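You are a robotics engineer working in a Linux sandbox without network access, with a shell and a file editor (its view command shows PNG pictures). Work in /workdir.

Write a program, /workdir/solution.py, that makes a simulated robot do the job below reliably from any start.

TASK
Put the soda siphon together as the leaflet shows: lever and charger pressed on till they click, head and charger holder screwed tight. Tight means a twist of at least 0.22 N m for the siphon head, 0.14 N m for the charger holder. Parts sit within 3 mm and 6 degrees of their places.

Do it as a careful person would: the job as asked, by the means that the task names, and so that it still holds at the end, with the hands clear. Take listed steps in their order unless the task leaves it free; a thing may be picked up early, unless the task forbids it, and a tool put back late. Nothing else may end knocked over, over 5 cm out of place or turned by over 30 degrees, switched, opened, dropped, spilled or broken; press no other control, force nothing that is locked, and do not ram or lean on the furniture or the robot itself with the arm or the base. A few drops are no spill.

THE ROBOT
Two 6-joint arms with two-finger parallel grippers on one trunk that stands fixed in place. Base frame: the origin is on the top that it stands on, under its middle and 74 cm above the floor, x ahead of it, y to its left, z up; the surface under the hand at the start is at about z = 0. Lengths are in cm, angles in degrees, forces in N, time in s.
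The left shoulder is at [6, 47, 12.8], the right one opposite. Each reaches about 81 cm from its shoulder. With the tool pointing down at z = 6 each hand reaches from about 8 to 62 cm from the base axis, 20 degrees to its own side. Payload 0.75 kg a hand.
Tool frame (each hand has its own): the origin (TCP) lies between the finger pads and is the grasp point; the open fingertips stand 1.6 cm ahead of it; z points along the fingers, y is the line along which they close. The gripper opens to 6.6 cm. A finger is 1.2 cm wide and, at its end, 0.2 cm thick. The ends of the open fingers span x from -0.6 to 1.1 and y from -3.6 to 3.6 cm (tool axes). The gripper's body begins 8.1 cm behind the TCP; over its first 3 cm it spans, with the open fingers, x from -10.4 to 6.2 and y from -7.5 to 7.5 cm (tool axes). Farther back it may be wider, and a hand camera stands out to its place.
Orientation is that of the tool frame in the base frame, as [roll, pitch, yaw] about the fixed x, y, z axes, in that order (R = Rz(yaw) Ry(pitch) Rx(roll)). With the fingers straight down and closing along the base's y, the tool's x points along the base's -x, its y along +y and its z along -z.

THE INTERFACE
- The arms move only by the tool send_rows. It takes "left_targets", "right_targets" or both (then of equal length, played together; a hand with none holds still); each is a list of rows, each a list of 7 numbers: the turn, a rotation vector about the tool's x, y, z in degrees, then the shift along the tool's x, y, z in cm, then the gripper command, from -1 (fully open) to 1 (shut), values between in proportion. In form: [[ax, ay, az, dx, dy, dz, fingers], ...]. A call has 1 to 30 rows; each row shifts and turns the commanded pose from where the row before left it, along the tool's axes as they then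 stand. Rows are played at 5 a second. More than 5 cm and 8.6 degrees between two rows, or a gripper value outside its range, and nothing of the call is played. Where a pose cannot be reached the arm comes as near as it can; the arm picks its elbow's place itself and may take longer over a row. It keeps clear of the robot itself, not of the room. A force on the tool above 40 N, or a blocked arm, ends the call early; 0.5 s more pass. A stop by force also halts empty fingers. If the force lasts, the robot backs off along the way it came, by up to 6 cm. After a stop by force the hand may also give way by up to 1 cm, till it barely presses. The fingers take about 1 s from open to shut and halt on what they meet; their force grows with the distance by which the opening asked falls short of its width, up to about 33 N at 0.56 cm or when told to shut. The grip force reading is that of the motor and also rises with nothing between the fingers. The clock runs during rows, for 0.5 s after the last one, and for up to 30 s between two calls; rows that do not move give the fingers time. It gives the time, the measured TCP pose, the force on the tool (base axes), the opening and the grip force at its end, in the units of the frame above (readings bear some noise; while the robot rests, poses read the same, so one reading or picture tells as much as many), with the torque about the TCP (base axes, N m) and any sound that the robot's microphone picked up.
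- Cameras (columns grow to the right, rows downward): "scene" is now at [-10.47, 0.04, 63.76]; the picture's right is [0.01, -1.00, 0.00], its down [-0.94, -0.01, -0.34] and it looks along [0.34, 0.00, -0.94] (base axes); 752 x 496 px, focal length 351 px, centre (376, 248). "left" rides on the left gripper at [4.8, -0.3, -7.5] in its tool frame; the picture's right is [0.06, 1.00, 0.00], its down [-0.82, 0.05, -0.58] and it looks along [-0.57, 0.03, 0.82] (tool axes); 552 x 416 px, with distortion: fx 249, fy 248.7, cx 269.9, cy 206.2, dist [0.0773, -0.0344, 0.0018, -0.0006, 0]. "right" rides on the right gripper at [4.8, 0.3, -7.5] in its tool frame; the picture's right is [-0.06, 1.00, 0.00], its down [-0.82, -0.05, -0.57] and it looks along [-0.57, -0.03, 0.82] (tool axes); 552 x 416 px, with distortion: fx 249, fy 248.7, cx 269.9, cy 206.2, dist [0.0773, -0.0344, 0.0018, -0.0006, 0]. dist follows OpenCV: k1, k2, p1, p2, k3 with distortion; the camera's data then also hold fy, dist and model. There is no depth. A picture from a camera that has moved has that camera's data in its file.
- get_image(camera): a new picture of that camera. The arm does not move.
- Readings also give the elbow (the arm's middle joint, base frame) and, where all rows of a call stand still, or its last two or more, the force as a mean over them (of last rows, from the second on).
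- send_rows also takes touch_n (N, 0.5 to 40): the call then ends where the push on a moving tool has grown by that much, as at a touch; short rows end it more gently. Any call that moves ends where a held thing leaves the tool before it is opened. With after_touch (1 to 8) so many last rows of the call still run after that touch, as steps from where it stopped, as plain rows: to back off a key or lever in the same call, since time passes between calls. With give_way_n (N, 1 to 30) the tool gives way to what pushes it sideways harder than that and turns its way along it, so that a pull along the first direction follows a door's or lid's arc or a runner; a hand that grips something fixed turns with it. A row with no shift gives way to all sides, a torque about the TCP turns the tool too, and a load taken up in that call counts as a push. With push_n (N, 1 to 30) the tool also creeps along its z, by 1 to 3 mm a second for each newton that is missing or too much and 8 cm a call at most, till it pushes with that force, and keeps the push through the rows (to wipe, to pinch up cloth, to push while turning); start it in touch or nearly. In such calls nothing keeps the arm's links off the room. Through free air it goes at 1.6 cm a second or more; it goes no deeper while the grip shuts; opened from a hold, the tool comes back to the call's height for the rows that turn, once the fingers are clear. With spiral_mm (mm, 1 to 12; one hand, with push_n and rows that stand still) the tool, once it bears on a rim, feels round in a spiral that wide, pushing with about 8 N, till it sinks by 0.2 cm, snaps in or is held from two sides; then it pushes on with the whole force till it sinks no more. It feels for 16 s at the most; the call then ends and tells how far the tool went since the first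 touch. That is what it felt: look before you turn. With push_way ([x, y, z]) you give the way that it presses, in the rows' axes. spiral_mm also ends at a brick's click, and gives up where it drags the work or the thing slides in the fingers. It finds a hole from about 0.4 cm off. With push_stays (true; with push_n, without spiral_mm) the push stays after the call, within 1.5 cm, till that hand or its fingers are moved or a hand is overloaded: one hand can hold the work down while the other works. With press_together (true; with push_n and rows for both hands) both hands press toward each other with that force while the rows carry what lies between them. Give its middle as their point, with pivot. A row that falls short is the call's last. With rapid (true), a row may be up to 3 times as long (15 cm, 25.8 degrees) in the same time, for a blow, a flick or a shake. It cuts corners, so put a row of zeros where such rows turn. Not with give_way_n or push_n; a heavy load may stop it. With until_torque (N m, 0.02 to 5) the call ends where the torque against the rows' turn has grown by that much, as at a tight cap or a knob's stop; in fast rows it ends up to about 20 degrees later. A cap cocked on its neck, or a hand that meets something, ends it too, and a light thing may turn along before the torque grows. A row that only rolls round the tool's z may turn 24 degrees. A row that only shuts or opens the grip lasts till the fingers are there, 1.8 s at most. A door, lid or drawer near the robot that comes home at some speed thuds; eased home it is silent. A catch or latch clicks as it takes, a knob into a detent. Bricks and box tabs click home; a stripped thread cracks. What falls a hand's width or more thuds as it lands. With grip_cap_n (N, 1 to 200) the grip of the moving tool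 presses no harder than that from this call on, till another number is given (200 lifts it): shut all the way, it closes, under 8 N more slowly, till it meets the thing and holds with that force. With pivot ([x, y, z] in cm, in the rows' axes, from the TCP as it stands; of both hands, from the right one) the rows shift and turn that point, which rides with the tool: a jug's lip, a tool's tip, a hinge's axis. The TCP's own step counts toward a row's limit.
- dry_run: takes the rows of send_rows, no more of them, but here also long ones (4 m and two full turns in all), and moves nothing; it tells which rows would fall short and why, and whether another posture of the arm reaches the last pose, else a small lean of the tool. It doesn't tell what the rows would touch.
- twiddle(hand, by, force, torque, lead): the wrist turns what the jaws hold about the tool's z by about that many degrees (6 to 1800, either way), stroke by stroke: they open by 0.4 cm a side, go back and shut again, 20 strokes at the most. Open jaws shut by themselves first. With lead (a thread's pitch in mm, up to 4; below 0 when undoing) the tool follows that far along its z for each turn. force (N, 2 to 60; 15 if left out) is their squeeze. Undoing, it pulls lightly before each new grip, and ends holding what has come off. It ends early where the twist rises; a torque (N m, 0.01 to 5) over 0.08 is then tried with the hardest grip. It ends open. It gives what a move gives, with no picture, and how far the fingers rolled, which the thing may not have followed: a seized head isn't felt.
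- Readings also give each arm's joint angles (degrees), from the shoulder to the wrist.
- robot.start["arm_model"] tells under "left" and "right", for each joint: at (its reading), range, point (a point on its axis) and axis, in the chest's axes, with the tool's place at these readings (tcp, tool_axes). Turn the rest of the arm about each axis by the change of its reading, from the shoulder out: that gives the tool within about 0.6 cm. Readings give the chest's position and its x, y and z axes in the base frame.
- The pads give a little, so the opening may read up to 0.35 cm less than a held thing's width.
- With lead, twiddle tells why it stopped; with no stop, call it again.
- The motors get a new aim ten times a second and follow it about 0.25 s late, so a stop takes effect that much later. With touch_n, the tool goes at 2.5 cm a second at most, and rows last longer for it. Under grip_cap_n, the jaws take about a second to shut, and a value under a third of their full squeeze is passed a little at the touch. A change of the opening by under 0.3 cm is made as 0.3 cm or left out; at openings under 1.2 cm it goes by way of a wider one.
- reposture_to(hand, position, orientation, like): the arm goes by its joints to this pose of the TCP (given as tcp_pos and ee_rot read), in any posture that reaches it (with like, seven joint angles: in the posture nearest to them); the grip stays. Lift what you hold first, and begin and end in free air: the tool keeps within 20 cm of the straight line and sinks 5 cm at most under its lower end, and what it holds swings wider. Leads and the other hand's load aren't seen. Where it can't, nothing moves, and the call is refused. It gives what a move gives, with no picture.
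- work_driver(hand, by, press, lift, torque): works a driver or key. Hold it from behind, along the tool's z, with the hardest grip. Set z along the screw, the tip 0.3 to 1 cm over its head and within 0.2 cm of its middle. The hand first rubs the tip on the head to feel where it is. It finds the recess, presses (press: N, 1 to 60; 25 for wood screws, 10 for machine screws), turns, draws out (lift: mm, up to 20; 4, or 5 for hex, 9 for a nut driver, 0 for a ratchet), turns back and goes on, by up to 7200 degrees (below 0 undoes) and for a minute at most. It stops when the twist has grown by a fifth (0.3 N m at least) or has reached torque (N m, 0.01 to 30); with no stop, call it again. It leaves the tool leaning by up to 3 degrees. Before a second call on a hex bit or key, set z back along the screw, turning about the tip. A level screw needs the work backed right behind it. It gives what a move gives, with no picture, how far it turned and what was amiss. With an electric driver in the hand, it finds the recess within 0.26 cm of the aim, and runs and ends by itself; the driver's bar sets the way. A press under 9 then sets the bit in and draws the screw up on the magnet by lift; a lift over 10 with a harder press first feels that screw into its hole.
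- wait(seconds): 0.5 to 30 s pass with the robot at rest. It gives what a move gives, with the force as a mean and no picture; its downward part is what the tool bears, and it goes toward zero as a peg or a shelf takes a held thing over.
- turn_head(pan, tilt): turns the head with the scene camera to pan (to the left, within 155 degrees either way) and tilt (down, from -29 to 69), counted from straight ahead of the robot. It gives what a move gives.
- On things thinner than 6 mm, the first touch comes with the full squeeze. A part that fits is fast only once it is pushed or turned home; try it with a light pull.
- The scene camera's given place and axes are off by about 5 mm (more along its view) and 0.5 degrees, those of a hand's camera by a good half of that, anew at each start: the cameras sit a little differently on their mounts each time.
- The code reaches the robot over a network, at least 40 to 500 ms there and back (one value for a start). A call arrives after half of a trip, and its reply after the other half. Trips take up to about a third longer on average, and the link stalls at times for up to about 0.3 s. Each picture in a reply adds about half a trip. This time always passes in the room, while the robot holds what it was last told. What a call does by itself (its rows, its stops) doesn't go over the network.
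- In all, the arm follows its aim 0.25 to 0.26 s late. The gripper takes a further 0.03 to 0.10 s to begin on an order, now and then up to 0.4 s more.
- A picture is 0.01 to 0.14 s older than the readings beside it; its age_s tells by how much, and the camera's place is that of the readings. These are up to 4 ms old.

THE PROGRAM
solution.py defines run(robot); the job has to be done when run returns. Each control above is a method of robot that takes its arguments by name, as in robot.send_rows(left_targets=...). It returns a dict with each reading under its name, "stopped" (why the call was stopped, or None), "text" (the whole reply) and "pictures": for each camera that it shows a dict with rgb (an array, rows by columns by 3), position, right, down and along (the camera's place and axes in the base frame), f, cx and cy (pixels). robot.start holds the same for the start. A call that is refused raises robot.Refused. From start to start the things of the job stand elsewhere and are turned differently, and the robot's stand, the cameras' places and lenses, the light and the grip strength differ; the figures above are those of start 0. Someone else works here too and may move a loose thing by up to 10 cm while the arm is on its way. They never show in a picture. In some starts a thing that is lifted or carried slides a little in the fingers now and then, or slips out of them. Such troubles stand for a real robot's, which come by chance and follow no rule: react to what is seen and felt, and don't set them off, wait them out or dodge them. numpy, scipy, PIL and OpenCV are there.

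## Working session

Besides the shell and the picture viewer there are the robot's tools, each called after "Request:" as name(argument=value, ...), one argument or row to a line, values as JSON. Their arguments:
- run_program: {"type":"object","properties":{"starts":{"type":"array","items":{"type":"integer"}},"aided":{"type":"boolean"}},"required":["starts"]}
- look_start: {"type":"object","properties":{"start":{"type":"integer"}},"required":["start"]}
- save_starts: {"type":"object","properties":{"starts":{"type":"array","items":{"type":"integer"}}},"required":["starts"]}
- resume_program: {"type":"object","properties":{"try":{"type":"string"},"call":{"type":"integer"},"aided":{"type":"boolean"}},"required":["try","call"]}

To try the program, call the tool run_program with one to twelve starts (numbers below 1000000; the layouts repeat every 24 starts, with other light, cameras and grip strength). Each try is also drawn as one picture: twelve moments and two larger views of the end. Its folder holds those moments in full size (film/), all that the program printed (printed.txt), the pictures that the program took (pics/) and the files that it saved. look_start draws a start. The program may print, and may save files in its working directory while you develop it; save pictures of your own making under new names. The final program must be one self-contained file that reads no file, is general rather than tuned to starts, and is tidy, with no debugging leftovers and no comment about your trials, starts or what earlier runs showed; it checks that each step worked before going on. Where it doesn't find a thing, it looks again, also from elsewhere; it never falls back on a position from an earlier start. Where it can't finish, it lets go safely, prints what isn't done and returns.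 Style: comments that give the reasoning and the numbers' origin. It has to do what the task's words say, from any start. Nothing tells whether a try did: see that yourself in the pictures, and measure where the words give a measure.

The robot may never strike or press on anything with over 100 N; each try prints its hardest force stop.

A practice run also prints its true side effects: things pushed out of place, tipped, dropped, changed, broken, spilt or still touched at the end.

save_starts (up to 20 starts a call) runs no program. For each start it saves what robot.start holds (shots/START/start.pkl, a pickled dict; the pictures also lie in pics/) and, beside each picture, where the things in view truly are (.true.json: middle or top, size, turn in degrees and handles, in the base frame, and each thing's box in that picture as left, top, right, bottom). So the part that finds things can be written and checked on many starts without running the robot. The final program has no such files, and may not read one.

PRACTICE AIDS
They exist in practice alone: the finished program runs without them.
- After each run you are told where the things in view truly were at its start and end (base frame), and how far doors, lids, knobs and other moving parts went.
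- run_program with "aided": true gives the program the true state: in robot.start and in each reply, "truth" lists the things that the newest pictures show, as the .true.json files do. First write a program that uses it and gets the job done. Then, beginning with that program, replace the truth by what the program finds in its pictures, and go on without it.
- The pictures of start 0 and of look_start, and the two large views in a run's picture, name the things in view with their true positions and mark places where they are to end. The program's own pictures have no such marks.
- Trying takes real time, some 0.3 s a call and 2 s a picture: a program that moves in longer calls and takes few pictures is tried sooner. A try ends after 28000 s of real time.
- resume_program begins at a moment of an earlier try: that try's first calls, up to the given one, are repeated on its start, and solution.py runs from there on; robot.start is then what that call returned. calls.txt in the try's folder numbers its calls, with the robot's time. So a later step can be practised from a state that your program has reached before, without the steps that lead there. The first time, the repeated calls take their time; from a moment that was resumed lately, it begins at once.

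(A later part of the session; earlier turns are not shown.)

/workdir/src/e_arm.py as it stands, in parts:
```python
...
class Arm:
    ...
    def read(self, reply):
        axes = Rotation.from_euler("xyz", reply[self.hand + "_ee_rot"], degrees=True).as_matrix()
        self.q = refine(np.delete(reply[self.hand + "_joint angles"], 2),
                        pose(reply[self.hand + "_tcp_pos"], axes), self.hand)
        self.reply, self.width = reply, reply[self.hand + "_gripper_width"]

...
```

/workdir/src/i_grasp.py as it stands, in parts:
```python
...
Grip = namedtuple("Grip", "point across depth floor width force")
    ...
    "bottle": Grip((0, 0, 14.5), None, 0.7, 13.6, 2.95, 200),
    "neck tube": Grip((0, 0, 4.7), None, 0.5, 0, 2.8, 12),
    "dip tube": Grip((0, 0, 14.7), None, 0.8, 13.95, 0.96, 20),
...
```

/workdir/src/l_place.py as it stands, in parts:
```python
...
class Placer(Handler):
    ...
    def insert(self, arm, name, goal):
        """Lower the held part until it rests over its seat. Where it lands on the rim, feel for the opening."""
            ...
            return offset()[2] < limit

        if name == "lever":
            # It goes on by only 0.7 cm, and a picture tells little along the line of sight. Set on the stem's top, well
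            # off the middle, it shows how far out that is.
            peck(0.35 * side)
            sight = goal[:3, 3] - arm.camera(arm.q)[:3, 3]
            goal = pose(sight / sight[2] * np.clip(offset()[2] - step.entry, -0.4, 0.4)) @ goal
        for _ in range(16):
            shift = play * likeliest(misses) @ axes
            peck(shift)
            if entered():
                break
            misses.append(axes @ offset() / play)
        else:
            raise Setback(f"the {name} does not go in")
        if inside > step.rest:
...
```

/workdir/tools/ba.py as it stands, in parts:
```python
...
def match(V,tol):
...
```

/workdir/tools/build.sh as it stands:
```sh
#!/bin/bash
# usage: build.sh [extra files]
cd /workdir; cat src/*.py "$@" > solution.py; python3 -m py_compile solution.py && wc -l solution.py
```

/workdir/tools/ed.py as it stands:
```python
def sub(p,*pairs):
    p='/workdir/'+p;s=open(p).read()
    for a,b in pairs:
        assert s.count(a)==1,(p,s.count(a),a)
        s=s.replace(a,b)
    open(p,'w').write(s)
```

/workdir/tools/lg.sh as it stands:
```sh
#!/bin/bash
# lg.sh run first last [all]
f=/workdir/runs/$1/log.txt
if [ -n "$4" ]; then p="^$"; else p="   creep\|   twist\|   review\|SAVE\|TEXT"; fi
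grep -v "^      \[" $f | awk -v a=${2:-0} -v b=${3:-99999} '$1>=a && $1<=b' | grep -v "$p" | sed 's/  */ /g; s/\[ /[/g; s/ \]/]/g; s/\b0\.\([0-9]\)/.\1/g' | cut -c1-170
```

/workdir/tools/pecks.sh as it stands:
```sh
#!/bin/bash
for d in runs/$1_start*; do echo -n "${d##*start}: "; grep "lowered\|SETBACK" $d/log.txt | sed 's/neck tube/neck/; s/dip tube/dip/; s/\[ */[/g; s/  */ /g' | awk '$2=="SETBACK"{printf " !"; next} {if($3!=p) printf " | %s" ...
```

```bash
cd /workdir && cat src/g_find.py | head -60; python3 - <<'EOF'
import glob,re
for f in sorted(glob.glob('/workdir/runs/0[34]*_start*/log.txt')):
    L=open(f).read().split('\n')
    for i,l in enumerate(L):
        m=re.match(r' *(\d+) in hand (.*?) (\d\.\d+) (\d\.\d+) (\d\.\d+) \[(.*?)\] \[(.*?)\]',l)
        if m:
            st,sl=float(m.group(4)),float(m.group(5))
            if sl>max(st+.15,.5): print(f.split('/')[3],re.sub(' +',' ',l)[:140],'| prev:',L[i-1].split()[1])
EOF
```

```text
# ---------------------------------------------------------------- finding parts

def ring(radius, z, x=0.0):
    return [(x + a, b, z) for a, b in hoop(radius, 4)]


def rod(a, b, count=4):
    return list(np.linspace(a, b, count))


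# Points of each part that show the same paint from whichever side it is seen.
MARKS = {
    "bottle": {"teal": ring(1.5, 3) + ring(1.5, 7) + ring(2, 12)},
    "block": {"birch": [(x, y, 3) for x in (-8.5, -3, 3, 8.5) for y in (-2.6, 2.6)]},
    "dip tube": {"grey": ring(0.8, 13.9), "pale": rod((0, 0, 5), (0, 0, 11))},
    "head": {"gold": ring(0.75, 4.6, SOCKET), "white": ring(1, 4.5), "black": [(0, -3, 3.45), (0, -4.2, 3.3), (0, -5, 2.1)]},
    "holder": {"black": ring(0.8, 0.8) + ring(0.8, 3.5) + ring(0.8, 6.2)},
    "charger": {"gold": rod((0, 0, 0.4), (0, 0, 1.5), 2) + ring(0.5, 3) + ring(0.5, 5.8)},
    "lever": {"black": ring(0.5, 0.8) + rod((0.4, 1.5, 1.35), (0.4, 4.8, 0.4), 3) + rod((-0.4, 1.5, 1.35), (-0.4, 4.8, 0.4), 3)},
    "neck tube": {"white": ring(1.1, 4.8), "pale": ring(0.6, 0.8) + ring(0.6, 2.5)},
    "gasket": {"red": ring(1, 0.6)},
}
ROUND = ("bottle", "flank", "neck tube", "dip tube", "gasket", "charger", "holder")


def resting(name, *turned):
    """The part's pose when it lies on the table, so turned, with its middle over the origin."""
    R = rot(turned or (0, 0, 0))
    return pose(-(R @ SHAPES[name].centre) * (1, 1, 0) - (SHAPES[name].quads @ R[2]).min() * Z, R)


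# How each part may lie: first as it is laid out, then as it may end up after a fall.
RESTS = {name: [resting(name)] for name in MARKS}
RESTS["dip tube"] = [pose(0.6 * Z), resting("dip tube", 0, 85.8, 0)]
RESTS["neck tube"] += [resting("neck tube", 0, 85.3, 0), resting("neck tube", 0, 180, 0)]
RESTS["charger"] = [resting("charger", 0, 90, 0)]
RESTS["holder"] = [resting("holder", 0, 90, 0), resting("holder"), resting("holder", 0, 180, 0)]


GRID = np.mgrid[-30:46:0.6, -54:54:0.6, 0:1].transpose(1, 2, 3, 0)[:, :, 0]


def agreement(views, paint, height):
    """A map of the table: the mean amount of this paint at this height, over the views that see the spot."""
    points, total, count = GRID.reshape(-1, 3) + height * Z, 0, 0.3
    for view in views:
        if round(height) not in view.maps:
            view.maps[round(height)] = view.sees(points)
        seen = view.maps[round(height)]
        total, count = total + seen * view.amount(paint, view.project(points)), count + seen
    return (total / count).reshape(GRID.shape[:2])


def search(name, rest, views, things):
    """Likely poses of the part on the table: where the views agree on its paint, then where on all its marks."""
    marks = [(paint, apply(rest, np.array(points, float)), 1 / len(MARKS[name])) for paint, points in MARKS[name].items()]
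    paint, anchor = marks[0][0], marks[0][1].mean(0)
    around = np.c_[hoop(1.3, 12).clip(-1, 1) * (np.ptp(apply(rest, HULL[name]), axis=0)[:2] / 2 + 1), [anchor[2]] * 12]
039_start30 503 in hand holder 0.43 0.39 0.61 [-0.03 0.02 -0.06 0.29 -1.68 -0.48] [-0.04 0.06 -0.18 -0.13 -1.17 -0.36] | prev: in
039_start58 424 in hand charger 0.60 0.37 0.71 [-0.04 0. -0.03 -0.06 -0.89 -0.04] [-0.27 0.01 0.21 0. -0.69 0.03] | prev: in
039_start59  93 in hand neck tube 0.55 0.57 0.76 [-0.04 0. 0.26 -0.09 0.66 0.03] [ 0.12 0.02 0.06 -0.18 1.58 0.03] | prev: in
039_start59 181 in hand gasket 0.77 0.40 0.63 [ 0.02 0. -0.03 -0.14 0.23 -0.02] [ 0.14 0.02 -0.35 -0.06 0.71 -0.02] | prev: lowered
039_start60 170 in hand gasket 0.82 0.62 0.84 [ 0.02 -0. -0.05 -0.1 0.27 0.03] [ 0.17 -0.01 -0.31 -0.06 2.47 0.01] | prev: lowered
039_start60 210 in hand head 0.50 0.32 0.56 [ 0.02 -0.01 -0.02 0.25 0.19 0.11] [ 0.14 -0.01 -0.03 0.01 3.5 0.22] | prev: lowered
039_start60 560 in hand holder 0.43 0.50 0.68 [-0.1 -0.03 0.1 0.04 0.19 0.38] [ 0.13 0.01 -0.14 -0. -0.86 -0.25] | prev: lowered
039_start61 503 in hand holder 0.42 0.41 0.58 [-0.05 0.01 0.07 0.11 1.38 -0.17] [ 0.02 0.01 0.13 -0.17 0.78 -0.32] | prev: vantages
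039_start62 106 in hand neck tube 0.59 0.19 0.62 [0. 0. 0.01 0. 0.23 0.08] [-0.92 0.09 0.34 -0.89 -8.42 0.09] | prev: lowered
039_start62 201 in hand gasket 0.78 0.44 0.65 [ 0.02 -0. -0.03 -0.04 0.21 0.01] [ 0.11 -0.01 -0.6 -0.09 -11.74 0.03] | prev: lowered
039_start63 178 in hand gasket 0.79 0.50 0.75 [ 0.03 -0.01 -0.05 0.13 0.32 -0.01] [ 0.06 -0.01 -0.22 0.35 -4.39 -0.01] | prev: lowered
041_start16 112 in hand neck tube 0.52 0.23 0.68 [-0.01 -0.03 0.02 0.38 -0.01 0.02] [-0.4 0.03 -0.12 -0.34 -4.31 -0.02] | prev: lowered
041_start16 545 in hand holder 0.47 0.56 0.73 [-0. -0. 0. -0.01 0.18 0.03] [-0.01 -0. 0.01 0.22 -0.4 -0.03] | prev: lowered
041_start17 130 in hand neck tube 0.72 0.44 0.60 [ 0.01 -0. -0.01 0.03 0.15 -0.01] [-0.43 -0.1 0.03 1.11 -4.47 0.06] | prev: lowered
041_start42 163 in hand gasket 0.49 0.10 0.66 [ 0.02 0.01 -0.03 -0.02 0.45 0.01] [ -0.11 0. -0.2 -0.42 -24.07 0.06] | prev: lowered
041_start59 124 in hand neck tube 0.60 0.06 0.63 [ 0. -0. 0. 0.05 0.07 -0. ] [-0.91 -0.17 -0.76 1.81 -9.48 0.35] | prev: lowered
041_start59 172 in hand neck tube 0.44 0.24 0.61 [ 0.03 -0.06 -0.03 0.67 0.23 0.13] [ 0.65 -0.01 -0.7 0.19 3.84 0.02] | prev: lowered
041_start59 197 in hand neck tube 0.41 0.14 0.68 [-0.06 -0.14 0.01 1.58 -0.44 0.19] [-0.61 0.03 -0.64 -0.13 -7.7 -0.03] | prev: lowered
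041_start59 207 in hand neck tube 0.40 0.11 0.71 [ 0.09 -0. -0.01 0.03 0.89 0.02] [ 0.33 0.03 -0.81 -0.31 2.8 -0.09] | prev: lowered
041_start59 311 in hand gasket 0.67 0.29 0.89 [ 0.02 -0. -0.03 0.04 0.36 -0. ] [-0.05 0.01 0.35 -0.25 -1.26 0.01] | prev: TEXT
041_start59 325 in hand gasket 0.82 0.55 0.75 [ 0.02 -0. -0.04 0. 0.02 -0. ] [ 0.15 -0.01 -0.27 0.1 3.61 -0.01] | prev: lowered
041_start59 665 in hand holder 0.24 0.37 0.54 [-0.08 -0.02 -0.17 -0.08 0.43 -0.25] [-0.02 0.12 -0.28 -0.17 -1.37 -0.86] | prev: TEXT
041_start61 507 in hand holder 0.32 0.23 0.51 [-0.01 -0.01 0.01 0.02 -0.08 0.08] [-0.05 -0.02 0.12 -0.06 5.39 0.14] | prev: in
```

```bash
cd /workdir && export OMP_NUM_THREADS=1 OPENBLAS_NUM_THREADS=1 && python3 - <<'EOF'
import sys;sys.path.insert(0,'tools')
from ed import sub
sub('src/i_grasp.py',('"neck tube": Grip((0, 0, 4.7), None, 0.5, 0, 2.8, 12)','"neck tube": Grip((0, 0, 4.7), None, 0.5, 0, 2.8, 25)'))
sub('src/l_place.py',('for _ in range(16):','for _ in range(16 if name == "lever" else 6):'))
EOF
cat tools/t_job.py | head -40; (time python3 tools/t_job.py 1 0 3) 2>&1 | tail -12
```

```text
"""the whole job on the stand-in, with perception replaced by the model"""
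import sys;sys.path.insert(0,'/workdir/tools')
import lib
from lib import *
from mock import Mock
L=pickle.load(open('/workdir/view/layouts.pkl','rb'))
LOG=[]
def note(*a): LOG.append(" ".join(f"{x:.2f}" if isinstance(x,float) else str(x) for x in a))
lib.note=note;lib.save=lambda *a:None;lib.flank=lambda v,f:np.zeros(3);lib.print=lambda *a:None
_fit=lib.fit
lib.fit=lambda shape,T,*a,**k:(T,.8)
class J(Job):
    def review(self): pass
    def wedge(self,arm): return True
    def take(self,name,plan): self.robot.last=plan.grip;return super().take(name,plan)
    def press(self,name):
        arm=self.steady();self.reach_down(arm,name);self.sounds.append('snap');self.leave(arm,name);self.listen();self.park(arm)
def one(a):
    s,seed,moved=a;np.random.seed(s*100+seed);LOG.clear();t=time.time()
    m=Mock(pickle.load(open(f'/workdir/shots/{s}/start.pkl','rb')));j=J(m);j.things=dict(L[s]);m.job=j
    flip=j.things['leaflet'][0,3]<0
    j.table=(GRID[...,0]<21 if flip else GRID[...,0]>-9)
    for a in j.arms:
        a.q=m.q[a.hand]=a.joints(pose((27,44*SIDE[a.hand],29),aimed(-20*SIDE[a.hand],0)),1);a.aim=m.qc[a.hand]=a.q+a.lag(a.q);m.cmd[a.hand]=forward(a.aim,a.hand)
    for a in j.arms: a.read(m.reply())
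    if moved:
        for n in np.random.choice(list(GRIPS),moved,replace=False):
            if n=='dip tube': continue
            sp,room=j.free_spots(n);sp=sp[norm(sp-j.things[n][:3,3],axis=1)<10]
            j.things[n]=pose(sp[np.random.randint(len(sp))],rot(np.random.uniform(0,360)*Z))@RESTS[n][0]
    try: j.assemble();j.finish()
    except Exception:
        import traceback;note('EXC',traceback.format_exc())
    open(f'/workdir/view/mock{s}.txt','w').write("\n".join(LOG))
    out=f'{s:2d} {"OK " if not list(j.steps_left()) else "BAD"} {time.time()-t:3.0f}s calls {m.n} pics {m.pics} T {m.t:.0f} '
    for l in LOG:
        w=l.split()
        if w[0]=='take': k=3 if w[2]=='tube' else 2;out+=f'{w[1][:3]}:{w[k+1][0]}{float(w[k]):.0f} '
        if w[0]=='move': out+='MOVE'+l[l.index('['):].replace(' ',',').replace(',,',',')[:-1].rsplit(',',1)[0]+' '
        if w[0]=='relay': out+='RELAY '
 3 OK   81s calls 450 pics 75 T 1182 nec:l2 dip:l1 gas:l5 MOVE[,8.4,-10.8,,0. bot:l1 hea:r1 H:l2 lev:r2 cha:r2 H:l2 hol:r3 

real	1m21.698s
user	1m15.339s
sys	0m5.602s
```

```bash
cd /workdir && tools/build.sh exp/dev.py && cp -r src bak/src_042
```

```text
2277 solution.py
```

Request:
run_program(
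  starts=[120,121,122,123,124,125,126,127,128,129],
)

```text
start 120: the program ran to its end; ended at 1491 s after 691 calls; force stops 0; side effects: none; picture: runs/042_start120/film.png
truly, at the start (base frame, cm): soda siphon bottle middle [13.5, -25.1, 7.7], turned -128.0 degrees; neck tube middle [-3.1, 17.4, 2.4], turned 15.0 degrees; dip tube middle [13.0, 26.0, 8.2], turned -90.0 degrees; gasket middle [11.2, 7.7, 0.4], turned 19.0 degrees; siphon head middle [10.7, -7.2, 2.8], turned 72.0 degrees; siphon lever middle [-9.0, -7.1, 0.9], turned 155.0 degrees; soda charger middle [21.5, 22.4, 0.9], turned -135.0 degrees; charger holder middle [20.2, 6.7, 1.4], turned -153.0 degrees; leaflet middle [38.7, -4.9, 13.3], turned -88.0 degrees; drying block middle [13.0, 26.0, 1.5], turned -90.0 degrees; leaflet middle [60.1, 1.0, 13.3], turned 90.0 degrees
truly, at the end (base frame, cm): soda siphon bottle middle [3.0, 13.5, 7.7], turned -130.0 degrees; siphon head middle [4.9, 14.7, 17.0], turned 89.0 degrees; siphon lever middle [0.8, 13.6, 19.7], turned 88.0 degrees; charger holder middle [3.1, 16.9, 21.5], turned 139.0 degrees; drying block middle [13.0, 26.0, 1.5], turned -90.0 degrees
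The siphon is put together.

start 121: the program ran to its end; ended at 1787 s after 817 calls; force stops 1, the hardest at 50 N; side effects: none; picture: runs/042_start121/film.png
truly, at the start (base frame, cm): soda siphon bottle middle [20.0, 7.6, 7.7], turned 100.0 degrees; neck tube middle [0.9, 10.4, 2.4], turned 170.0 degrees; dip tube middle [20.8, 33.2, 8.2], turned -115.0 degrees; gasket middle [2.4, 24.6, 0.4], turned -137.0 degrees; siphon head middle [17.6, -8.5, 2.8], turned 12.0 degrees; siphon lever middle [12.0, -24.3, 0.9], turned -79.0 degrees; soda charger middle [22.1, 20.0, 0.9], turned -176.0 degrees; charger holder middle [3.8, -13.0, 1.4], turned -66.0 degrees; drying block middle [20.8, 33.2, 1.5], turned -115.0 degrees
truly, at the end (base frame, cm): soda siphon bottle middle [20.5, 8.0, 7.7], turned 97.0 degrees; siphon head middle [18.6, 6.7, 17.0], turned -88.0 degrees; siphon lever middle [22.7, 8.1, 19.7], turned -88.0 degrees; charger holder middle [20.6, 4.6, 21.5], turned 33.0 degrees; drying block middle [20.8, 33.2, 1.5], turned -115.0 degrees
Setback: the right arm was stopped: stopped in row 1 (right hand): the force on the tool passed its limit at 50 N (the readings are from after the stop); the commanded pose is now the measured one
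Setback: the lever does not go in
Setback: the lever does not come down to the table
The siphon is put together.

start 122: the program ran to its end; ended at 1344 s after 675 calls; force stops 0; side effects: none; picture: runs/042_start122/film.png
truly, at the start (base frame, cm): soda siphon bottle middle [14.2, 0.7, 7.7], turned 154.0 degrees; neck tube middle [1.2, 12.9, 2.4], turned 155.0 degrees; dip tube middle [9.7, 25.9, 8.2], turned -79.0 degrees; gasket middle [-1.5, 30.6, 0.4], turned 103.0 degrees; siphon head middle [22.6, 11.6, 2.8], turned 158.0 degrees; siphon lever middle [24.2, -11.6, 0.9], turned -140.0 degrees; soda charger middle [26.6, 37.7, 0.9], turned -140.0 degrees; charger holder middle [-0.3, -29.5, 1.4], turned -170.0 degrees; drying block middle [9.7, 25.9, 1.5], turned -79.0 degrees; leaflet middle [43.5, 3.4, 13.3], turned -89.0 degrees
truly, at the end (base frame, cm): soda siphon bottle middle [11.6, 6.5, 7.7], turned 150.0 degrees; siphon head middle [13.1, 8.2, 17.0], turned 105.0 degrees; siphon lever middle [9.4, 5.9, 19.7], turned 105.0 degrees; charger holder middle [10.7, 9.8, 21.5], turned -45.0 degrees; drying block middle [9.7, 25.9, 1.5], turned -79.0 degrees
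The siphon is put together.

start 123: the program ran to its end; ended at 1609 s after 873 calls; force stops 2, the hardest at 51 N; side effects: none; picture: runs/042_start123/film.png
truly, at the start (base frame, cm): soda siphon bottle middle [32.3, 24.8, 7.7], turned -67.0 degrees; neck tube middle [0.7, 23.1, 2.4], turned -118.0 degrees; dip tube middle [18.6, 24.6, 8.2], turned -108.0 degrees; gasket middle [3.1, -7.2, 0.4], turned -175.0 degrees; siphon head middle [24.2, -15.8, 2.8], turned -14.0 degrees; siphon lever middle [17.5, -28.5, 0.9], turned 33.0 degrees; soda charger middle [12.5, 7.4, 0.9], turned 38.0 degrees; charger holder middle [19.3, -5.6, 1.4], turned 156.0 degrees; drying block middle [18.6, 24.6, 1.5], turned -108.0 degrees
truly, at the end (base frame, cm): soda siphon bottle middle [7.8, -11.6, 7.7], turned -136.0 degrees; siphon head middle [5.8, -12.7, 17.0], turned -93.0 degrees; siphon lever middle [10.1, -11.7, 19.7], turned -93.0 degrees; soda charger middle [7.5, -14.7, 21.1], turned 58.0 degrees; charger holder middle [15.6, -25.6, 1.4], turned 90.0 degrees; drying block middle [18.6, 24.6, 1.5], turned -108.0 degrees
Setback: the right arm was stopped: stopped in row 1 (right hand): the force on the tool passed its limit at 49 N (the readings are from after the stop); the commanded pose is now the measured one
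Setback: the right arm was stopped: stopped in row 1 (right hand): the force on the tool passed its limit at 51 N (the readings are from after the stop); the commanded pose is now the measured one
Setback: the charger is not where it was
Setback: the holder is not where it was
Setback: the holder does not go in
Setback: the holder does not go in
Setback: the holder does not go in
Setback: the holder does not go in
Setback: the holder does not go in
Setback: the holder does not go in
Not done: place the holder, screw the holder

start 124: the program ran to its end; ended at 1492 s after 720 calls; force stops 0; side effects: none; picture: runs/042_start124/film.png
truly, at the start (base frame, cm): soda siphon bottle middle [17.8, -23.0, 7.7], turned 63.0 degrees; neck tube middle [10.5, 8.1, 2.4], turned -38.0 degrees; dip tube middle [26.3, 18.1, 8.2], turned -93.0 degrees; gasket middle [24.4, 38.0, 0.4], turned -59.0 degrees; siphon head middle [20.2, -1.8, 2.8], turned 168.0 degrees; siphon lever middle [7.2, -4.7, 0.9], turned -178.0 degrees; soda charger middle [11.0, 26.7, 0.9], turned -77.0 degrees; charger holder middle [1.1, -28.3, 1.4], turned 49.0 degrees; leaflet middle [42.2, 0.8, 13.3], turned -88.0 degrees; drying block middle [26.3, 18.1, 1.5], turned -93.0 degrees; leaflet middle [65.1, -4.0, 13.3], turned 90.0 degrees
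truly, at the end (base frame, cm): soda siphon bottle middle [17.2, 7.3, 7.7], turned 70.0 degrees; siphon head middle [19.4, 7.3, 17.0], turned 57.0 degrees; siphon lever middle [15.3, 8.6, 19.7], turned 57.0 degrees; charger holder middle [19.0, 10.2, 21.5], turned -63.0 degrees; drying block middle [26.3, 18.1, 1.5], turned -93.0 degrees
Setback: the bottle is not where it was
Setback: the charger is not where it was
The siphon is put together.

start 125: the program ran to its end; ended at 1218 s after 606 calls; force stops 0; side effects: none; picture: runs/042_start125/film.png
truly, at the start (base frame, cm): soda siphon bottle middle [16.9, 3.2, 7.7], turned -120.0 degrees; neck tube middle [3.2, 24.8, 2.4], turned 27.0 degrees; dip tube middle [14.2, 25.0, 8.2], turned -98.0 degrees; gasket middle [3.6, 19.0, 0.4], turned -81.0 degrees; siphon head middle [12.6, -17.3, 2.8], turned -172.0 degrees; siphon lever middle [4.9, -31.0, 0.9], turned 4.0 degrees; soda charger middle [8.3, -7.4, 0.9], turned 52.0 degrees; charger holder middle [-2.5, -22.6, 1.4], turned 94.0 degrees; leaflet middle [38.1, -4.0, 13.3], turned -87.0 degrees; drying block middle [14.2, 25.0, 1.5], turned -98.0 degrees; leaflet middle [60.1, 1.0, 13.3], turned 90.0 degrees
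truly, at the end (base frame, cm): soda siphon bottle middle [20.1, -7.6, 7.7], turned -118.0 degrees; siphon head middle [22.3, -7.2, 17.0], turned 66.0 degrees; siphon lever middle [18.0, -6.6, 19.7], turned 66.0 degrees; charger holder middle [21.5, -4.5, 21.5], turned -174.0 degrees; drying block middle [14.2, 25.0, 1.5], turned -98.0 degrees
The siphon is put together.

start 126: the program ran to its end; ended at 1422 s after 684 calls; force stops 0; side effects: none; picture: runs/042_start126/film.png
truly, at the start (base frame, cm): soda siphon bottle middle [14.2, 2.7, 7.7], turned -68.0 degrees; neck tube middle [7.7, 34.8, 2.4], turned -106.0 degrees; dip tube middle [10.8, 18.7, 8.2], turned -85.0 degrees; gasket middle [20.0, 9.9, 0.4], turned 6.0 degrees; siphon head middle [-0.6, -11.8, 2.8], turned -74.0 degrees; siphon lever middle [16.7, -35.2, 0.9], turned -177.0 degrees; soda charger middle [7.4, -6.7, 0.9], turned -98.0 degrees; charger holder middle [14.9, -20.3, 1.4], turned 65.0 degrees; leaflet middle [40.8, 4.7, 13.3], turned -92.0 degrees; drying block middle [10.8, 18.7, 1.5], turned -85.0 degrees; leaflet middle [65.1, 6.0, 13.3], turned 90.0 degrees
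truly, at the end (base frame, cm): soda siphon bottle middle [14.4, 3.4, 7.7], turned -68.0 degrees; siphon head middle [16.2, 4.7, 17.0], turned 93.0 degrees; siphon lever middle [12.1, 3.3, 19.7], turned 93.0 degrees; charger holder middle [14.2, 6.8, 21.5], turned -44.0 degrees; drying block middle [10.8, 18.7, 1.5], turned -85.0 degrees
Setback: the gasket is not where it was
The siphon is put together.

start 127: the program ran to its end; ended at 1435 s after 696 calls; force stops 0; side effects: none; picture: runs/042_start127/film.png
truly, at the start (base frame, cm): soda siphon bottle middle [6.5, -9.8, 7.7], turned -105.0 degrees; neck tube middle [-2.3, 22.1, 2.4], turned 69.0 degrees; dip tube middle [16.8, 21.1, 8.2], turned -89.0 degrees; gasket middle [-0.9, 13.0, 0.4], turned -94.0 degrees; siphon head middle [21.2, -6.5, 2.8], turned 132.0 degrees; siphon lever middle [23.4, 4.9, 0.9], turned 56.0 degrees; soda charger middle [15.9, 35.5, 0.9], turned -65.0 degrees; charger holder middle [6.9, -27.8, 1.4], turned 161.0 degrees; drying block middle [16.8, 21.1, 1.5], turned -89.0 degrees
truly, at the end (base frame, cm): soda siphon bottle middle [7.2, 7.5, 7.7], turned -97.0 degrees; siphon head middle [7.6, 9.8, 17.0], turned 137.0 degrees; siphon lever middle [5.7, 5.9, 19.8], turned 136.0 degrees; charger holder middle [4.7, 9.8, 21.6], turned -28.0 degrees; drying block middle [16.8, 21.1, 1.5], turned -89.0 degrees
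Setback: the gasket is not where it was
The siphon is put together.

start 128: the program ran to its end; ended at 1278 s after 609 calls; force stops 0; side effects: none; picture: runs/042_start128/film.png
truly, at the start (base frame, cm): soda siphon bottle middle [12.3, -9.7, 7.7], turned -101.0 degrees; neck tube middle [0.4, 25.1, 2.4], turned 13.0 degrees; dip tube middle [18.0, 21.0, 8.2], turned -90.0 degrees; gasket middle [18.8, 6.1, 0.4], turned -75.0 degrees; siphon head middle [30.0, -28.2, 2.8], turned -15.0 degrees; siphon lever middle [22.7, -3.0, 0.9], turned 136.0 degrees; soda charger middle [11.1, 27.9, 0.9], turned -62.0 degrees; charger holder middle [7.0, -27.4, 1.4], turned -112.0 degrees; leaflet middle [42.8, 4.8, 13.3], turned -94.0 degrees; drying block middle [18.0, 21.0, 1.5], turned -90.0 degrees; leaflet middle [65.1, -4.0, 13.3], turned 90.0 degrees
truly, at the end (base frame, cm): soda siphon bottle middle [10.3, 6.5, 7.7], turned -101.0 degrees; siphon head middle [12.2, 5.1, 17.0], turned 19.0 degrees; siphon lever middle [9.6, 8.6, 19.7], turned 18.0 degrees; charger holder middle [13.6, 7.6, 21.5], turned -124.0 degrees; drying block middle [18.0, 21.0, 1.5], turned -90.0 degrees
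The siphon is put together.

start 129: the program ran to its end; ended at 1262 s after 638 calls; force stops 0; side effects: none; picture: runs/042_start129/film.png
truly, at the start (base frame, cm): soda siphon bottle middle [19.2, 24.2, 7.7], turned 2.0 degrees; neck tube middle [-13.3, -20.4, 2.4], turned 72.0 degrees; dip tube middle [-0.2, -21.1, 8.2], turned 88.0 degrees; gasket middle [8.4, -22.1, 0.4], turned -16.0 degrees; siphon head middle [8.3, 23.3, 2.8], turned 58.0 degrees; siphon lever middle [-2.6, 31.2, 0.9], turned -48.0 degrees; soda charger middle [1.7, 11.4, 0.9], turned 127.0 degrees; charger holder middle [11.4, -0.5, 1.4], turned 75.0 degrees
truly, at the end (base frame, cm): soda siphon bottle middle [22.7, 15.3, 7.7], turned 4.0 degrees; siphon head middle [25.0, 15.4, 17.0], turned 59.0 degrees; siphon lever middle [20.8, 16.5, 19.8], turned 58.0 degrees; charger holder middle [24.5, 18.2, 21.6], turned 73.0 degrees; drying block middle [-0.2, -21.1, 1.5], turned 88.0 degrees
The siphon is put together.
```

```bash
cd /workdir; tools/pecks.sh 042; grep -n "SETBACK\|STEP" runs/042_start123/log.txt | cut -d: -f2- | cut -c1-110 | tail -32
```

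```text
120:  | nec 3.45 .66 | dip 12.39 .15 | gas .22 | hea .57 | lev .79 .17 | cha .86 | hol 4.98 .60
121:  | nec 3.47 .67 | dip 12.51 .17 | gas .17 | hea .72 ! | lev .93 .96 .98 .97 .95 .98 .96 .98 1.06 1.10 1.08 1.06 1.10 1.08 1.10 1.08 1.09 ! ! .93 .15 | cha 1.02 | hol 5.01 .63
122:  | nec 3.44 .69 | dip 12.55 .13 | gas .15 | hea .67 | lev .85 .88 .87 .86 .88 .86 .87 .88 .88 .86 .16 | cha .81 | hol 5.01 .60
123:  | nec 3.43 .69 | dip 12.58 .15 | gas .17 | hea .74 ! ! | lev .29 .15 ! | cha .90 ! | hol 6.30 6.30 6.30 6.28 6.29 6.28 ! 6.94 6.90 6.91 6.89 6.89 6.90 ! 6.70 6.72 6.71 6.71 6.71 6.70 ! 6.80 6.79 6.82 6.79 6.82 6.81 ! 7.13 7.12 7.13 7.13 7.10 7.11 ! 6.77 6.76 6.77 6.78 6.77 6.78 !
124:  | nec 3.42 .69 | dip 12.56 .21 | gas .19 | hea .68 | lev .82 .85 .83 .84 .86 .86 .17 ! ! | cha 1.26 .90 | hol 5.05 .76
125:  | nec 3.36 .45 | dip 12.52 .08 | gas .27 | hea .65 | lev .64 .15 | cha .83 | hol 5.11 .82
126:  | nec 3.37 .50 | dip 12.62 .18 ! | gas .22 | hea .66 | lev .96 .15 | cha 1.17 | hol 4.95 .75
127:  | nec 4.25 4.28 4.17 4.41 3.32 .60 | dip 12.49 .16 ! | gas .37 | hea .72 | lev .89 .79 .19 | cha .68 | hol 4.95 .77
128:  | nec 4.22 4.23 3.27 .69 | dip 12.58 .20 | gas .16 | hea .69 | lev .77 .14 | cha .74 | hol 5.12 .66
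129:  | nec 3.38 .72 | dip 12.57 .06 | gas .22 | hea .75 | lev .99 .79 .19 | cha .64 | hol 5.02 .69
 55 STEP place neck tube 106.80
 92 STEP place dip tube 225.10
132 STEP place gasket 282.30
168 STEP place head 341.00
229 STEP screw head 452.90
356 STEP place lever 733.10
367 SETBACK the right arm was stopped: stopped in row 1 (right hand): the force on the tool passed its limit a
372 STEP place lever 760.00
383 SETBACK the right arm was stopped: stopped in row 1 (right hand): the force on the tool passed its limit a
388 STEP place lever 786.60
434 STEP press lever 860.00
455 STEP place charger 893.40
463 SETBACK the charger is not where it was
475 STEP place charger 954.60
526 STEP press charger 1051.20
547 STEP place holder 1084.30
552 SETBACK the holder is not where it was
564 STEP place holder 1123.00
623 SETBACK the holder does not go in
639 STEP place holder 1248.80
678 SETBACK the holder does not go in
682 STEP place holder 1315.00
712 SETBACK the holder does not go in
729 STEP place holder 1388.60
773 SETBACK the holder does not go in
777 STEP place holder 1460.40
802 SETBACK the holder does not go in
818 STEP place holder 1524.50
860 SETBACK the holder does not go in
```

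```bash
cd /workdir && grep "SETBACK\|STEP" runs/042_start121/log.txt | cut -c1-110 | tail -14
```

```text
136 STEP place gasket 334.80
172 STEP place head 401.50
211 STEP screw head 488.80
331 STEP place lever 801.30
345 SETBACK the right arm was stopped: stopped in row 1 (right hand): the force on the tool passed its limit a
351 STEP place lever 854.50
562 SETBACK the lever does not go in
569 SETBACK the lever does not come down to the table
574 STEP place lever 1218.30
606 STEP press lever 1277.30
635 STEP place charger 1336.90
670 STEP press charger 1410.70
696 STEP place holder 1463.10
736 STEP screw holder 1546.40
```

```bash
cd /workdir && tools/lg.sh 042_start123 356 440 all | grep -v "SAVE\|review" | cut -c1-150; echo; tools/lg.sh 042_start121 331 366 all | grep -v "SAVE\|review"| cut -c1-150
```

```text
356 STEP place lever 733.10
356 take lever 2.00 right [53.84 -18.55 140.88 -3.16 58.71 -73.7] [-0. 0. -1.] (0, 0, .8)
358 sighted lever .80 [-0. 0. -.07 -0. -0. -.1]
360 sighted lever .88 [-.02 .02 .01 0. 0. -.17]
360 sighted lever .88 [.01 -.01 -0. -0. 0. .05]
362 creep [.02 .02 -.7] .00 [-.31 .27 -.26] 1.39
363 creep [-0. -.02 -.46] .00 [-.22 .21 -.31] .66
364 creep [.02 .02 -.17] .00 [-.34 .26 -.25] 1.08
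365 creep [.02 .01 -.09] .01 [-.3 .26 -.28] 10.70
366 creep [.02 .01 -.09] .08 [-.3 .26 -.28] 13.21
367 TEXT ['stops so far: 1, the hardest at 49 N', 'stopped in row 1 (right hand): the force on the tool passed its limit at 49 N (the readings are fro
367 SETBACK the right arm was stopped: stopped in row 1 (right hand): the force on the tool passed its limit at 49 N (the readings are from after the 
368 TEXT ['stops so far: 1, the hardest at 49 N'] ['stops so far']
369 TEXT ['stops so far: 1, the hardest at 49 N'] ['stops so far']
369 STALL [54.13 -11.17 146.01 -3.14 44.44 -73.18]
370 TEXT ['stops so far: 1, the hardest at 49 N'] ['stops so far']
371 TEXT ['stops so far: 1, the hardest at 49 N'] ['stops so far']
372 STEP place lever 760.00
372 take lever 2.15 right [57.13 -17.45 140.12 -6.25 59.51 -68.55] [.05 -0. -1.] (0, 0, .8)
373 TEXT ['stops so far: 1, the hardest at 49 N'] ['stops so far']
374 sighted lever .86 [.17 .43 -.06 -0. -0. -1.74]
375 TEXT ['stops so far: 1, the hardest at 49 N'] ['stops so far']
376 sighted lever .87 [-0. .02 .03 0. 0. -.13]
376 sighted lever .90 [-0. -0. -.02 0. 0. .06]
377 TEXT ['stops so far: 1, the hardest at 49 N'] ['stops so far']
378 TEXT ['stops so far: 1, the hardest at 49 N'] ['stops so far']
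378 creep [-.01 -.04 -.77] .00 [-.18 .01 .32] 1.10
379 TEXT ['stops so far: 1, the hardest at 49 N'] ['stops so far']
379 creep [.01 -.03 -.47] .00 [-.11 -.06 .27] .75
380 TEXT ['stops so far: 1, the hardest at 49 N'] ['stops so far']
380 creep [-.01 .04 -.21] .00 [-.1 -.02 .29] .44
381 TEXT ['stops so far: 1, the hardest at 49 N'] ['stops so far']
381 creep [-.04 .02 -.13] .05 [-.19 .06 .27] 8.45
382 TEXT ['stops so far: 1, the hardest at 49 N'] ['stops so far']
382 creep [-.04 .01 -.13] .12 [-.16 .14 .23] 19.40
383 TEXT ['stops so far: 2, the hardest at 51 N', 'stopped in row 1 (right hand): the force on the tool passed its limit at 51 N (the readings are fro
383 SETBACK the right arm was stopped: stopped in row 1 (right hand): the force on the tool passed its limit at 51 N (the readings are from after the 
384 TEXT ['stops so far: 2, the hardest at 51 N'] ['stops so far']
385 TEXT ['stops so far: 2, the hardest at 51 N'] ['stops so far']
385 STALL [56.83 -9.99 144.2 -6.47 45.74 -65.61]
386 TEXT ['stops so far: 2, the hardest at 51 N'] ['stops so far']
387 TEXT ['stops so far: 2, the hardest at 51 N'] ['stops so far']
388 STEP place lever 786.60
388 take lever 2.44 right [46.04 -19.35 142.1 3.53 57.12 96.81] [.1 0. -1.] (0, 0, .8)
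389 TEXT ['stops so far: 2, the hardest at 51 N'] ['stops so far']
390 sighted lever .81 [-.14 .5 -0. 0. 0. -4.07]
391 TEXT ['stops so far: 2, the hardest at 51 N'] ['stops so far']
392 sighted lever .89 [-.01 .04 .17 0. 0. .04]
392 sighted lever .89 [-0. -0. .02 0. 0. -.01]
393 TEXT ['stops so far: 2, the hardest at 51 N'] ['stops so far']
394 TEXT ['stops so far: 2, the hardest at 51 N'] ['stops so far']
394 creep [.14 .07 -.52] .00 [-.03 .09 -.09] 3.17
395 TEXT ['stops so far: 2, the hardest at 51 N'] ['stops so far']
395 creep [.12 .07 -.36] .01 [.08 .01 -.04] 1.27
396 TEXT ['stops so far: 2, the hardest at 51 N'] ['stops so far']
396 creep [-.09 .04 -.09] .00 [-0. .2 -.12] .94
397 TEXT ['stops so far: 2, the hardest at 51 N'] ['stops so far']
397 creep [-.04 0. -.04] .02 [.03 .19 -.15] .88
398 TEXT ['stops so far: 2, the hardest at 51 N'] ['stops so far']
398 grip lever 1.51 33.20
399 TEXT ['stops so far: 2, the hardest at 51 N'] ['stops so far']
400 in hand lever .89 .89 .88 [-.03 .01 -.03 .09 1.14 -.08] [-.03 -.01 .13 -0. 3.53 .11]
401 TEXT ['stops so far: 2, the hardest at 51 N'] ['stops so far']
402 TEXT ['stops so far: 2, the hardest at 51 N'] ['stops so far']
403 in hand lever .67 .45 .67 [-.02 .01 .02 .05 .04 -.09] [-.11 -.01 .34 -.14 -2.17 .38]
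403 vantages [[5.0, 5.0, .0], [2.5, -2.5, .0]] [237.51 310.06]
404 TEXT ['stops so far: 2, the hardest at 51 N'] ['stops so far']
405 in hand lever .50 .51 .46 [-.18 -.02 .26 .07 -1.69 .15] [-0. -.01 0. .06 -.19 .1]
406 TEXT ['stops so far: 2, the hardest at 51 N'] ['stops so far']
407 in hand lever .48 .45 .41 [0. 0. -.01 -.03 -0. -.02] [-0. -.01 .03 .13 .3 .05]
408 TEXT ['stops so far: 2, the hardest at 51 N'] ['stops so far']
408 sighted head .72 [-.08 -.17 .03 -0. -0. -3.09]
409 TEXT ['stops so far: 2, the hardest at 51 N'] ['stops so far']
410 TEXT ['stops so far: 2, the hardest at 51 N'] ['stops so far']
411 TEXT ['stops so far: 2, the hardest at 51 N'] ['stops so far']
411 creep [-.01 -.02 -1.08] .00 [-.02 -.01 .39] .16
412 TEXT ['stops so far: 2, the hardest at 51 N'] ['stops so far']
412 creep [0. .05 -.81] .00 [.05 -.01 .37] .25
413 TEXT ['stops so far: 2, the hardest at 51 N'] ['stops so far']
413 creep [-0. -.04 -.61] .00 [-.23 -.02 .42] .33
414 TEXT ['stops so far: 2, the hardest at 51 N'] ['stops so far']
414 creep [-0. .02 -.37] .00 [-.14 -.02 .46] .34
415 TEXT ['stops so far: 2, the hardest at 51 N'] ['stops so far']
415 creep [-0. .03 -.19] .00 [-.21 -.02 .49] .51
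416 TEXT ['stops so far: 2, the hardest at 51 N'] ['stops so far']
416 creep [-.01 .04 -.14] .06 [-.41 -.03 .46] 3.72
417 TEXT ['stops so far: 2, the hardest at 51 N'] ['stops so far']
417 creep [-.01 .02 -.14] .13 [-.66 -.03 .62] 4.49
418 TEXT ['stops so far: 2, the hardest at 51 N'] ['stops so far']
418 creep [-.01 .02 -.14] .20 [-.71 0. .66] 4.63
419 TEXT ['stops so far: 2, the hardest at 51 N'] ['stops so far']
419 creep [-.01 .01 -.14] .27 [-.98 -.01 .72] 7.29
419 lowered lever [-0. .35] .29 [-.01 .36] [.98 .01 -.72]
420 TEXT ['stops so far: 2, the hardest at 51 N'] ['stops so far']
421 TEXT ['stops so far: 2, the hardest at 51 N'] ['stops so far']
422 TEXT ['stops so far: 2, the hardest at 51 N'] ['stops so far']
422 creep [.06 -.06 -1.12] .00 [.04 .11 -.01] .36
423 TEXT ['stops so far: 2, the hardest at 51 N'] ['stops so far']
423 creep [.08 -.07 -.79] .00 [.05 .08 -.06] .80
424 TEXT ['stops so far: 2, the hardest at 51 N'] ['stops so far']
424 creep [.05 .01 -.45] .00 [.23 .06 -.08] .73
425 TEXT ['stops so far: 2, the hardest at 51 N'] ['stops so far']
425 creep [.07 -.01 -.33] .05 [.15 -.08 -.06] 1.49
426 TEXT ['stops so far: 2, the hardest at 51 N'] ['stops so far']
426 creep [.09 -0. 0.] .00 [.19 -.13 -.14] 1.66
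426 lowered lever [0. 0.] .15 [.09 -.01] [-.19 .13 .14]
427 in hand lever .47 .43 .38 [-0. -0. 0. 0. 0. .02] [-0. -.01 .02 .11 -.29 .09]
428 TEXT ['stops so far: 2, the hardest at 51 N'] ['stops so far']
429 TEXT ['stops so far: 2, the hardest at 51 N'] ['stops so far']
430 TEXT ['stops so far: 2, the hardest at 51 N'] ['stops so far']
431 seated lever .61 [-.05 .01 -.28 .47 1.92 -.02]
432 TEXT ['stops so far: 2, the hardest at 51 N'] ['stops so far']
433 TEXT ['stops so far: 2, the hardest at 51 N'] ['stops so far']
434 STEP press lever 860.00
434 reach down lever right .35 .00 [86.51 -.15 83.6 -3.09 97.52 83.5]
435 TEXT ['stops so far: 2, the hardest at 51 N'] ['stops so far']
436 sighted head .82 [-.03 .07 .01 -0. -0. .1]
437 TEXT ['stops so far: 2, the hardest at 51 N'] ['stops so far']
438 TEXT ['stops so far: 2, the hardest at 51 N'] ['stops so far']
438 creep [-.01 .02 -.49] .00 [.11 -.05 .41] .81
439 TEXT ['stops so far: 2, the hardest at 51 N'] ['stops so far']
439 creep [-.03 -.01 -.37] .05 [.05 -.06 .45] 1.03
440 TEXT ['stops so far: 2, the hardest at 51 N'] ['stops so far']
440 creep [-.03 -0. -.16] .02 [-.03 -.1 .46] 8.75

331 STEP place lever 801.30
335 take lever 7.01 right [123.31 -7.96 144.07 -36.25 64.5 -39.91] [.61 -0. -.79] (0, 0, .8)
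338 sighted lever .92 [.06 -.1 -.12 -0. 0. .22]
340 sighted lever .89 [-.01 .01 -.03 0. -0. -.13]
340 sighted lever .92 [.02 -0. -.03 0. -0. .09]
342 creep [.37 .01 -.37] .00 [-.35 .25 .09] .31
343 creep [.08 .05 -.22] .00 [-.31 .33 .03] .50
344 creep [.03 .02 -.18] .08 [-.45 .32 0.] 14.92
345 TEXT ['stops so far: 1, the hardest at 50 N', 'stopped in row 1 (right hand): the force on the tool passed its limit at 50 N (the readings are fro
345 SETBACK the right arm was stopped: stopped in row 1 (right hand): the force on the tool passed its limit at 50 N (the readings are from after the 
346 TEXT ['stops so far: 1, the hardest at 50 N'] ['stops so far']
347 TEXT ['stops so far: 1, the hardest at 50 N'] ['stops so far']
347 STALL [116.16 -2.23 148.76 -45.9 52.41 -34.51]
348 TEXT ['stops so far: 1, the hardest at 50 N'] ['stops so far']
349 TEXT ['stops so far: 1, the hardest at 50 N'] ['stops so far']
350 TEXT ['stops so far: 1, the hardest at 50 N'] ['stops so far']
351 STEP place lever 854.50
351 take lever 7.99 right [126.08 -5.22 144.25 -39.08 66.79 144.91] [-.67 0. -.74] (0, 0, .8)
352 TEXT ['stops so far: 1, the hardest at 50 N'] ['stops so far']
353 sighted lever .64 [-.1 .52 .02 -0. -0. 1.84]
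354 TEXT ['stops so far: 1, the hardest at 50 N'] ['stops so far']
355 sighted lever .64 [.01 -.02 .03 -0. 0. .31]
355 sighted lever .67 [-.12 -.01 .05 -0. 0. -.02]
356 TEXT ['stops so far: 1, the hardest at 50 N'] ['stops so far']
357 TEXT ['stops so far: 1, the hardest at 50 N'] ['stops so far']
357 creep [.27 .07 -.46] .00 [-.19 -.01 .03] .46
358 TEXT ['stops so far: 1, the hardest at 50 N'] ['stops so far']
358 creep [.02 .11 -.28] .00 [-.13 .04 .06] .26
359 TEXT ['stops so far: 1, the hardest at 50 N'] ['stops so far']
359 creep [.05 .06 -.14] .06 [-.29 -0. -.12] 7.00
360 TEXT ['stops so far: 1, the hardest at 50 N'] ['stops so far']
360 grip lever 1.50 33.20
361 TEXT ['stops so far: 1, the hardest at 50 N'] ['stops so far']
362 in hand lever .63 .62 .68 [.02 -.01 -.05 -.02 .66 .07] [.15 .01 -.29 -.06 2.12 .18]
363 TEXT ['stops so far: 1, the hardest at 50 N'] ['stops so far']
364 in hand lever .65 .61 .55 [.01 -.01 .01 .03 .04 -.05] [.2 0. -.33 -.04 3.28 .11]
364 vantages [[-7.5, -5.0, -5.0], [.0, -2.5, .0]] [0. 317.68]
365 TEXT ['stops so far: 1, the hardest at 50 N'] ['stops so far']
366 in hand lever .67 .59 .50 [.01 -0. 0. .03 .03 -.06] [.19 0. -.34 .05 3.57 -.11]
```

```bash
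cd /workdir && sed -i 's/p="\^\$"/p="stops so far.*stops so far..$\\|   review\\|SAVE"/' tools/lg.sh && tools/lg.sh 042_start123 475 690 | cut -c1-150
```

```text
475 find charger .75 [8.78 17.85 .97] [-.15 -.99 0.]
475 STEP place charger 954.60
475 take charger 2.16 right [89.89 39.28 63.04 -6.07 59.37 5.46] [.94 -0. -.34] (0, 0, 3.5)
478 sighted charger .66 [-.09 -.1 .05 0. -0. .76]
480 sighted charger .78 [.01 -.07 .1 0. 0. -.14]
480 sighted charger .76 [-.02 -.04 .07 0. 0. .04]
487 grip charger 1.63 33.40
489 in hand charger .80 .80 .80 [.01 -.01 .01 .12 .41 .24] [.01 -.01 -0. .12 .09 .08]
491 steady 2.16 left [64.81 33.6 112.19 -55. -69.35 27.94]
495 flank 60 [-3.1 2.8]
497 flank 60 [-3. 2.9]
502 held 5.98 33.30
504 in hand charger .61 .38 .66 [-.02 .01 -.02 -.04 -.55 -.16] [-.19 -0. .17 .13 -.92 .02]
504 vantages [[-5.0, 2.5, 2.5], [2.5, -5.0, -5.0]] [127.61 199.63]
506 in hand charger .68 .70 .69 [0. 0. .01 .04 .12 -.04] [0. 0. 0. .08 .11 -.03]
508 in hand charger .74 .75 .66 [-0. 0. -0. 0. -.06 -.03] [-.01 .01 .01 .06 .08 -.11]
509 sighted head .58 [-.03 -.12 -.01 -0. -0. -.29]
516 lowered charger [0. 0.] .90 [-.03 0.] [.46 .12 .41]
517 wedge 3 4.56 [9.21 -15.05 22.69] [.47 .21 -0.] []
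518 wedge 6 7.46 [9.24 -15.03 22.61] [.15 .37 -0.] []
519 wedge 9 11.48 [9.23 -15.01 22.52] [-.08 .5 0.] []
520 wedge 12 15.28 [9.23 -14.97 22.48] [-.41 .78 0.] []
524 seated charger .77 [.05 .02 .63 -1.17 -1.51 -0.]
526 STEP press charger 1051.20
526 reach down charger right .35 .00 [86.26 -6.48 87.7 -3.09 99.73 83.46]
528 sighted head .77 [.01 .02 -.05 -0. 0. .27]
533 short -.04 [8.54 -14.72 23.83] [8.29 -11.29 14.36]
534 grip charger 1.66 33.30
535 push 6 7.97 [.6, -1.3, 11.4] [8.51 -14.71 23.66] []
536 push 8 11.98 [1.2, 3.2, 18.1] [8.5 -14.7 23.64] []
537 push 10 12.44 [1.7, 2.5, 17.7] [8.49 -14.7 23.62] []
538 push 12 15.28 [1.5, 5.0, 20.5] [8.49 -14.72 23.59] []
539 push 14 15.17 [2.0, -.8, 18.4] [8.48 -14.72 23.57] []
540 push 16 19.67 [2.4, 3.9, 26.3] [8.46 -14.71 23.51] []
541 push 18 15.24 [1.7, .9, 19.0] [8.47 -14.67 23.25] ['snap']
547 STEP place holder 1084.30
547 take holder 3.57 right [51.21 27.34 91.67 33.98 77.24 -123.1] [.79 -0. -.61] (0, 0, 4.6)
550 sighted holder .36 [-.31 .1 .05 -0. -0. -.05]
552 sighted holder .24 [.12 .08 .02 0. 0. -1.09]
552 SETBACK the holder is not where it was
564 find holder .76 [22.83 -6.75 1.35] [-.91 .41 0.]
564 STEP place holder 1123.00
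569 take holder 3.63 right [72.15 20.46 91.95 -.01 68.46 91.09] [1. 0. .05] (0, 0, 4.6)
571 sighted holder .75 [-.07 .11 .06 -0. -0. .5]
573 sighted holder .60 [-.09 -0. -.05 -0. -0. -.3]
573 sighted holder .64 [.04 0. .01 -0. -0. .14]
579 grip holder 2.50 33.20
581 in hand holder .48 .48 .52 [.13 -.04 .05 -.04 .56 .53] [-.28 -.04 .22 -.08 3.25 .37]
584 in hand holder .57 .61 .67 [-.37 -.05 .09 .03 1.03 .31] [-.04 -.02 .03 .16 -.52 -.01]
584 vantages [[.0, 2.5, .0], [.0, -2.5, 2.5]] [261.05 112.87]
586 in hand holder .59 .57 .67 [-.01 -.01 -.01 -.05 -.29 .05] [-.12 -.01 .08 .15 -1.57 -.33]
588 in hand holder .58 .58 .62 [-0. -0. -0. .13 -.05 -.01] [-.03 0. .04 -.05 -.11 -.1]
589 sighted head .80 [.05 -.05 .09 0. -0. -.16]
589 charger top .70 [-.02 -.01 .07 -1.19 -1.5 -0.]
595 lowered holder [0. 0.] 6.30 [-.04 .07] [.5 .27 -.1]
601 lowered holder [.04 -.02] 6.30 [.03 -.01] [.71 .58 -.41]
607 lowered holder [-.1 -.04] 6.30 [-.09 -.01] [.86 -.07 -.11]
613 lowered holder [.14 0.] 6.28 [.14 .06] [.76 .44 -.37]
618 lowered holder [.12 -.06] 6.29 [.1 -.01] [.35 .11 -.18]
623 lowered holder [-.02 -.1] 6.28 [-.03 -0.] [.46 .21 -.1]
623 SETBACK the holder does not go in
628 in hand holder .58 .41 .57 [0. 0. .01 -.02 .18 -.05] [.1 -0. .15 -.04 2.64 .36]
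637 sighted holder .69 [-.22 .29 .05 0. -0. .82]
639 STEP place holder 1248.80
639 take holder 2.88 right [79.67 -16.87 139.16 -14.02 57.12 80.52] [.99 0. -.16] (0, 0, 4.6)
641 sighted holder .69 [-.18 -.01 .02 0. -0. .03]
643 sighted holder .69 [-0. .01 .04 -0. -0. .07]
643 sighted holder .68 [-.03 -0. .06 -0. -0. -.04]
649 grip holder 2.52 32.80
651 in hand holder .47 .47 .30 [.04 .06 -.02 -.12 -1.31 -.84] [.3 .06 .21 -.11 2.44 -.63]
654 in hand holder .53 .54 .62 [.01 -0. -0. .04 .13 .04] [-.27 .02 .31 -.04 6.55 -.64]
654 vantages [[-2.5, 2.5, .0], [.0, -2.5, .0]] [267.02 78.45]
656 in hand holder .56 .54 .37 [-.06 -0. .05 -0. .53 -.01] [-.49 -.01 .47 -.06 2.11 -.04]
658 in hand holder .54 .54 .59 [.06 -0. -.06 .01 -.57 .02] [-.36 .01 .36 .05 5.9 -.42]
659 sighted head .74 [-.02 .02 .01 -0. -0. .15]
659 charger top .56 [-.03 .03 .01 -1.81 .55 -0.]
662 lowered holder [0. 0.] 6.94 [-.13 .12] [.62 .64 -.46]
665 lowered holder [0. 0.] 6.90 [-.07 .13] [.45 .16 -.25]
668 lowered holder [0. 0.] 6.91 [-.06 .13] [.38 .41 -.13]
672 lowered holder [0. 0.] 6.89 [-.07 .08] [.93 .21 -.13]
675 lowered holder [.02 -.02] 6.89 [-.09 .08] [.96 .41 -.32]
678 lowered holder [.02 -.02] 6.90 [-.05 .06] [.51 .16 -.22]
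678 SETBACK the holder does not go in
682 STEP place holder 1315.00
684 in hand holder .47 .24 .55 [.03 0. -.02 -0. .03 .04] [-.29 -.07 .59 .22 5.57 .89]
684 vantages [[-2.5, 2.5, .0], [.0, -2.5, .0]] [257.67 89.13]
686 in hand holder .52 .50 .58 [-.07 .01 .07 -.02 1.45 -.26] [-.23 0. .2 .24 1.9 -.3]
688 in hand holder .58 .57 .56 [.06 -.01 -.08 .05 -1.78 .37] [-.25 0. .24 .17 4.06 -.22]
689 sighted head .72 [0. -0. .02 -0. -0. -.17]
689 charger top .63 [-.03 .04 .03 -3.64 -1.14 -0.]
```

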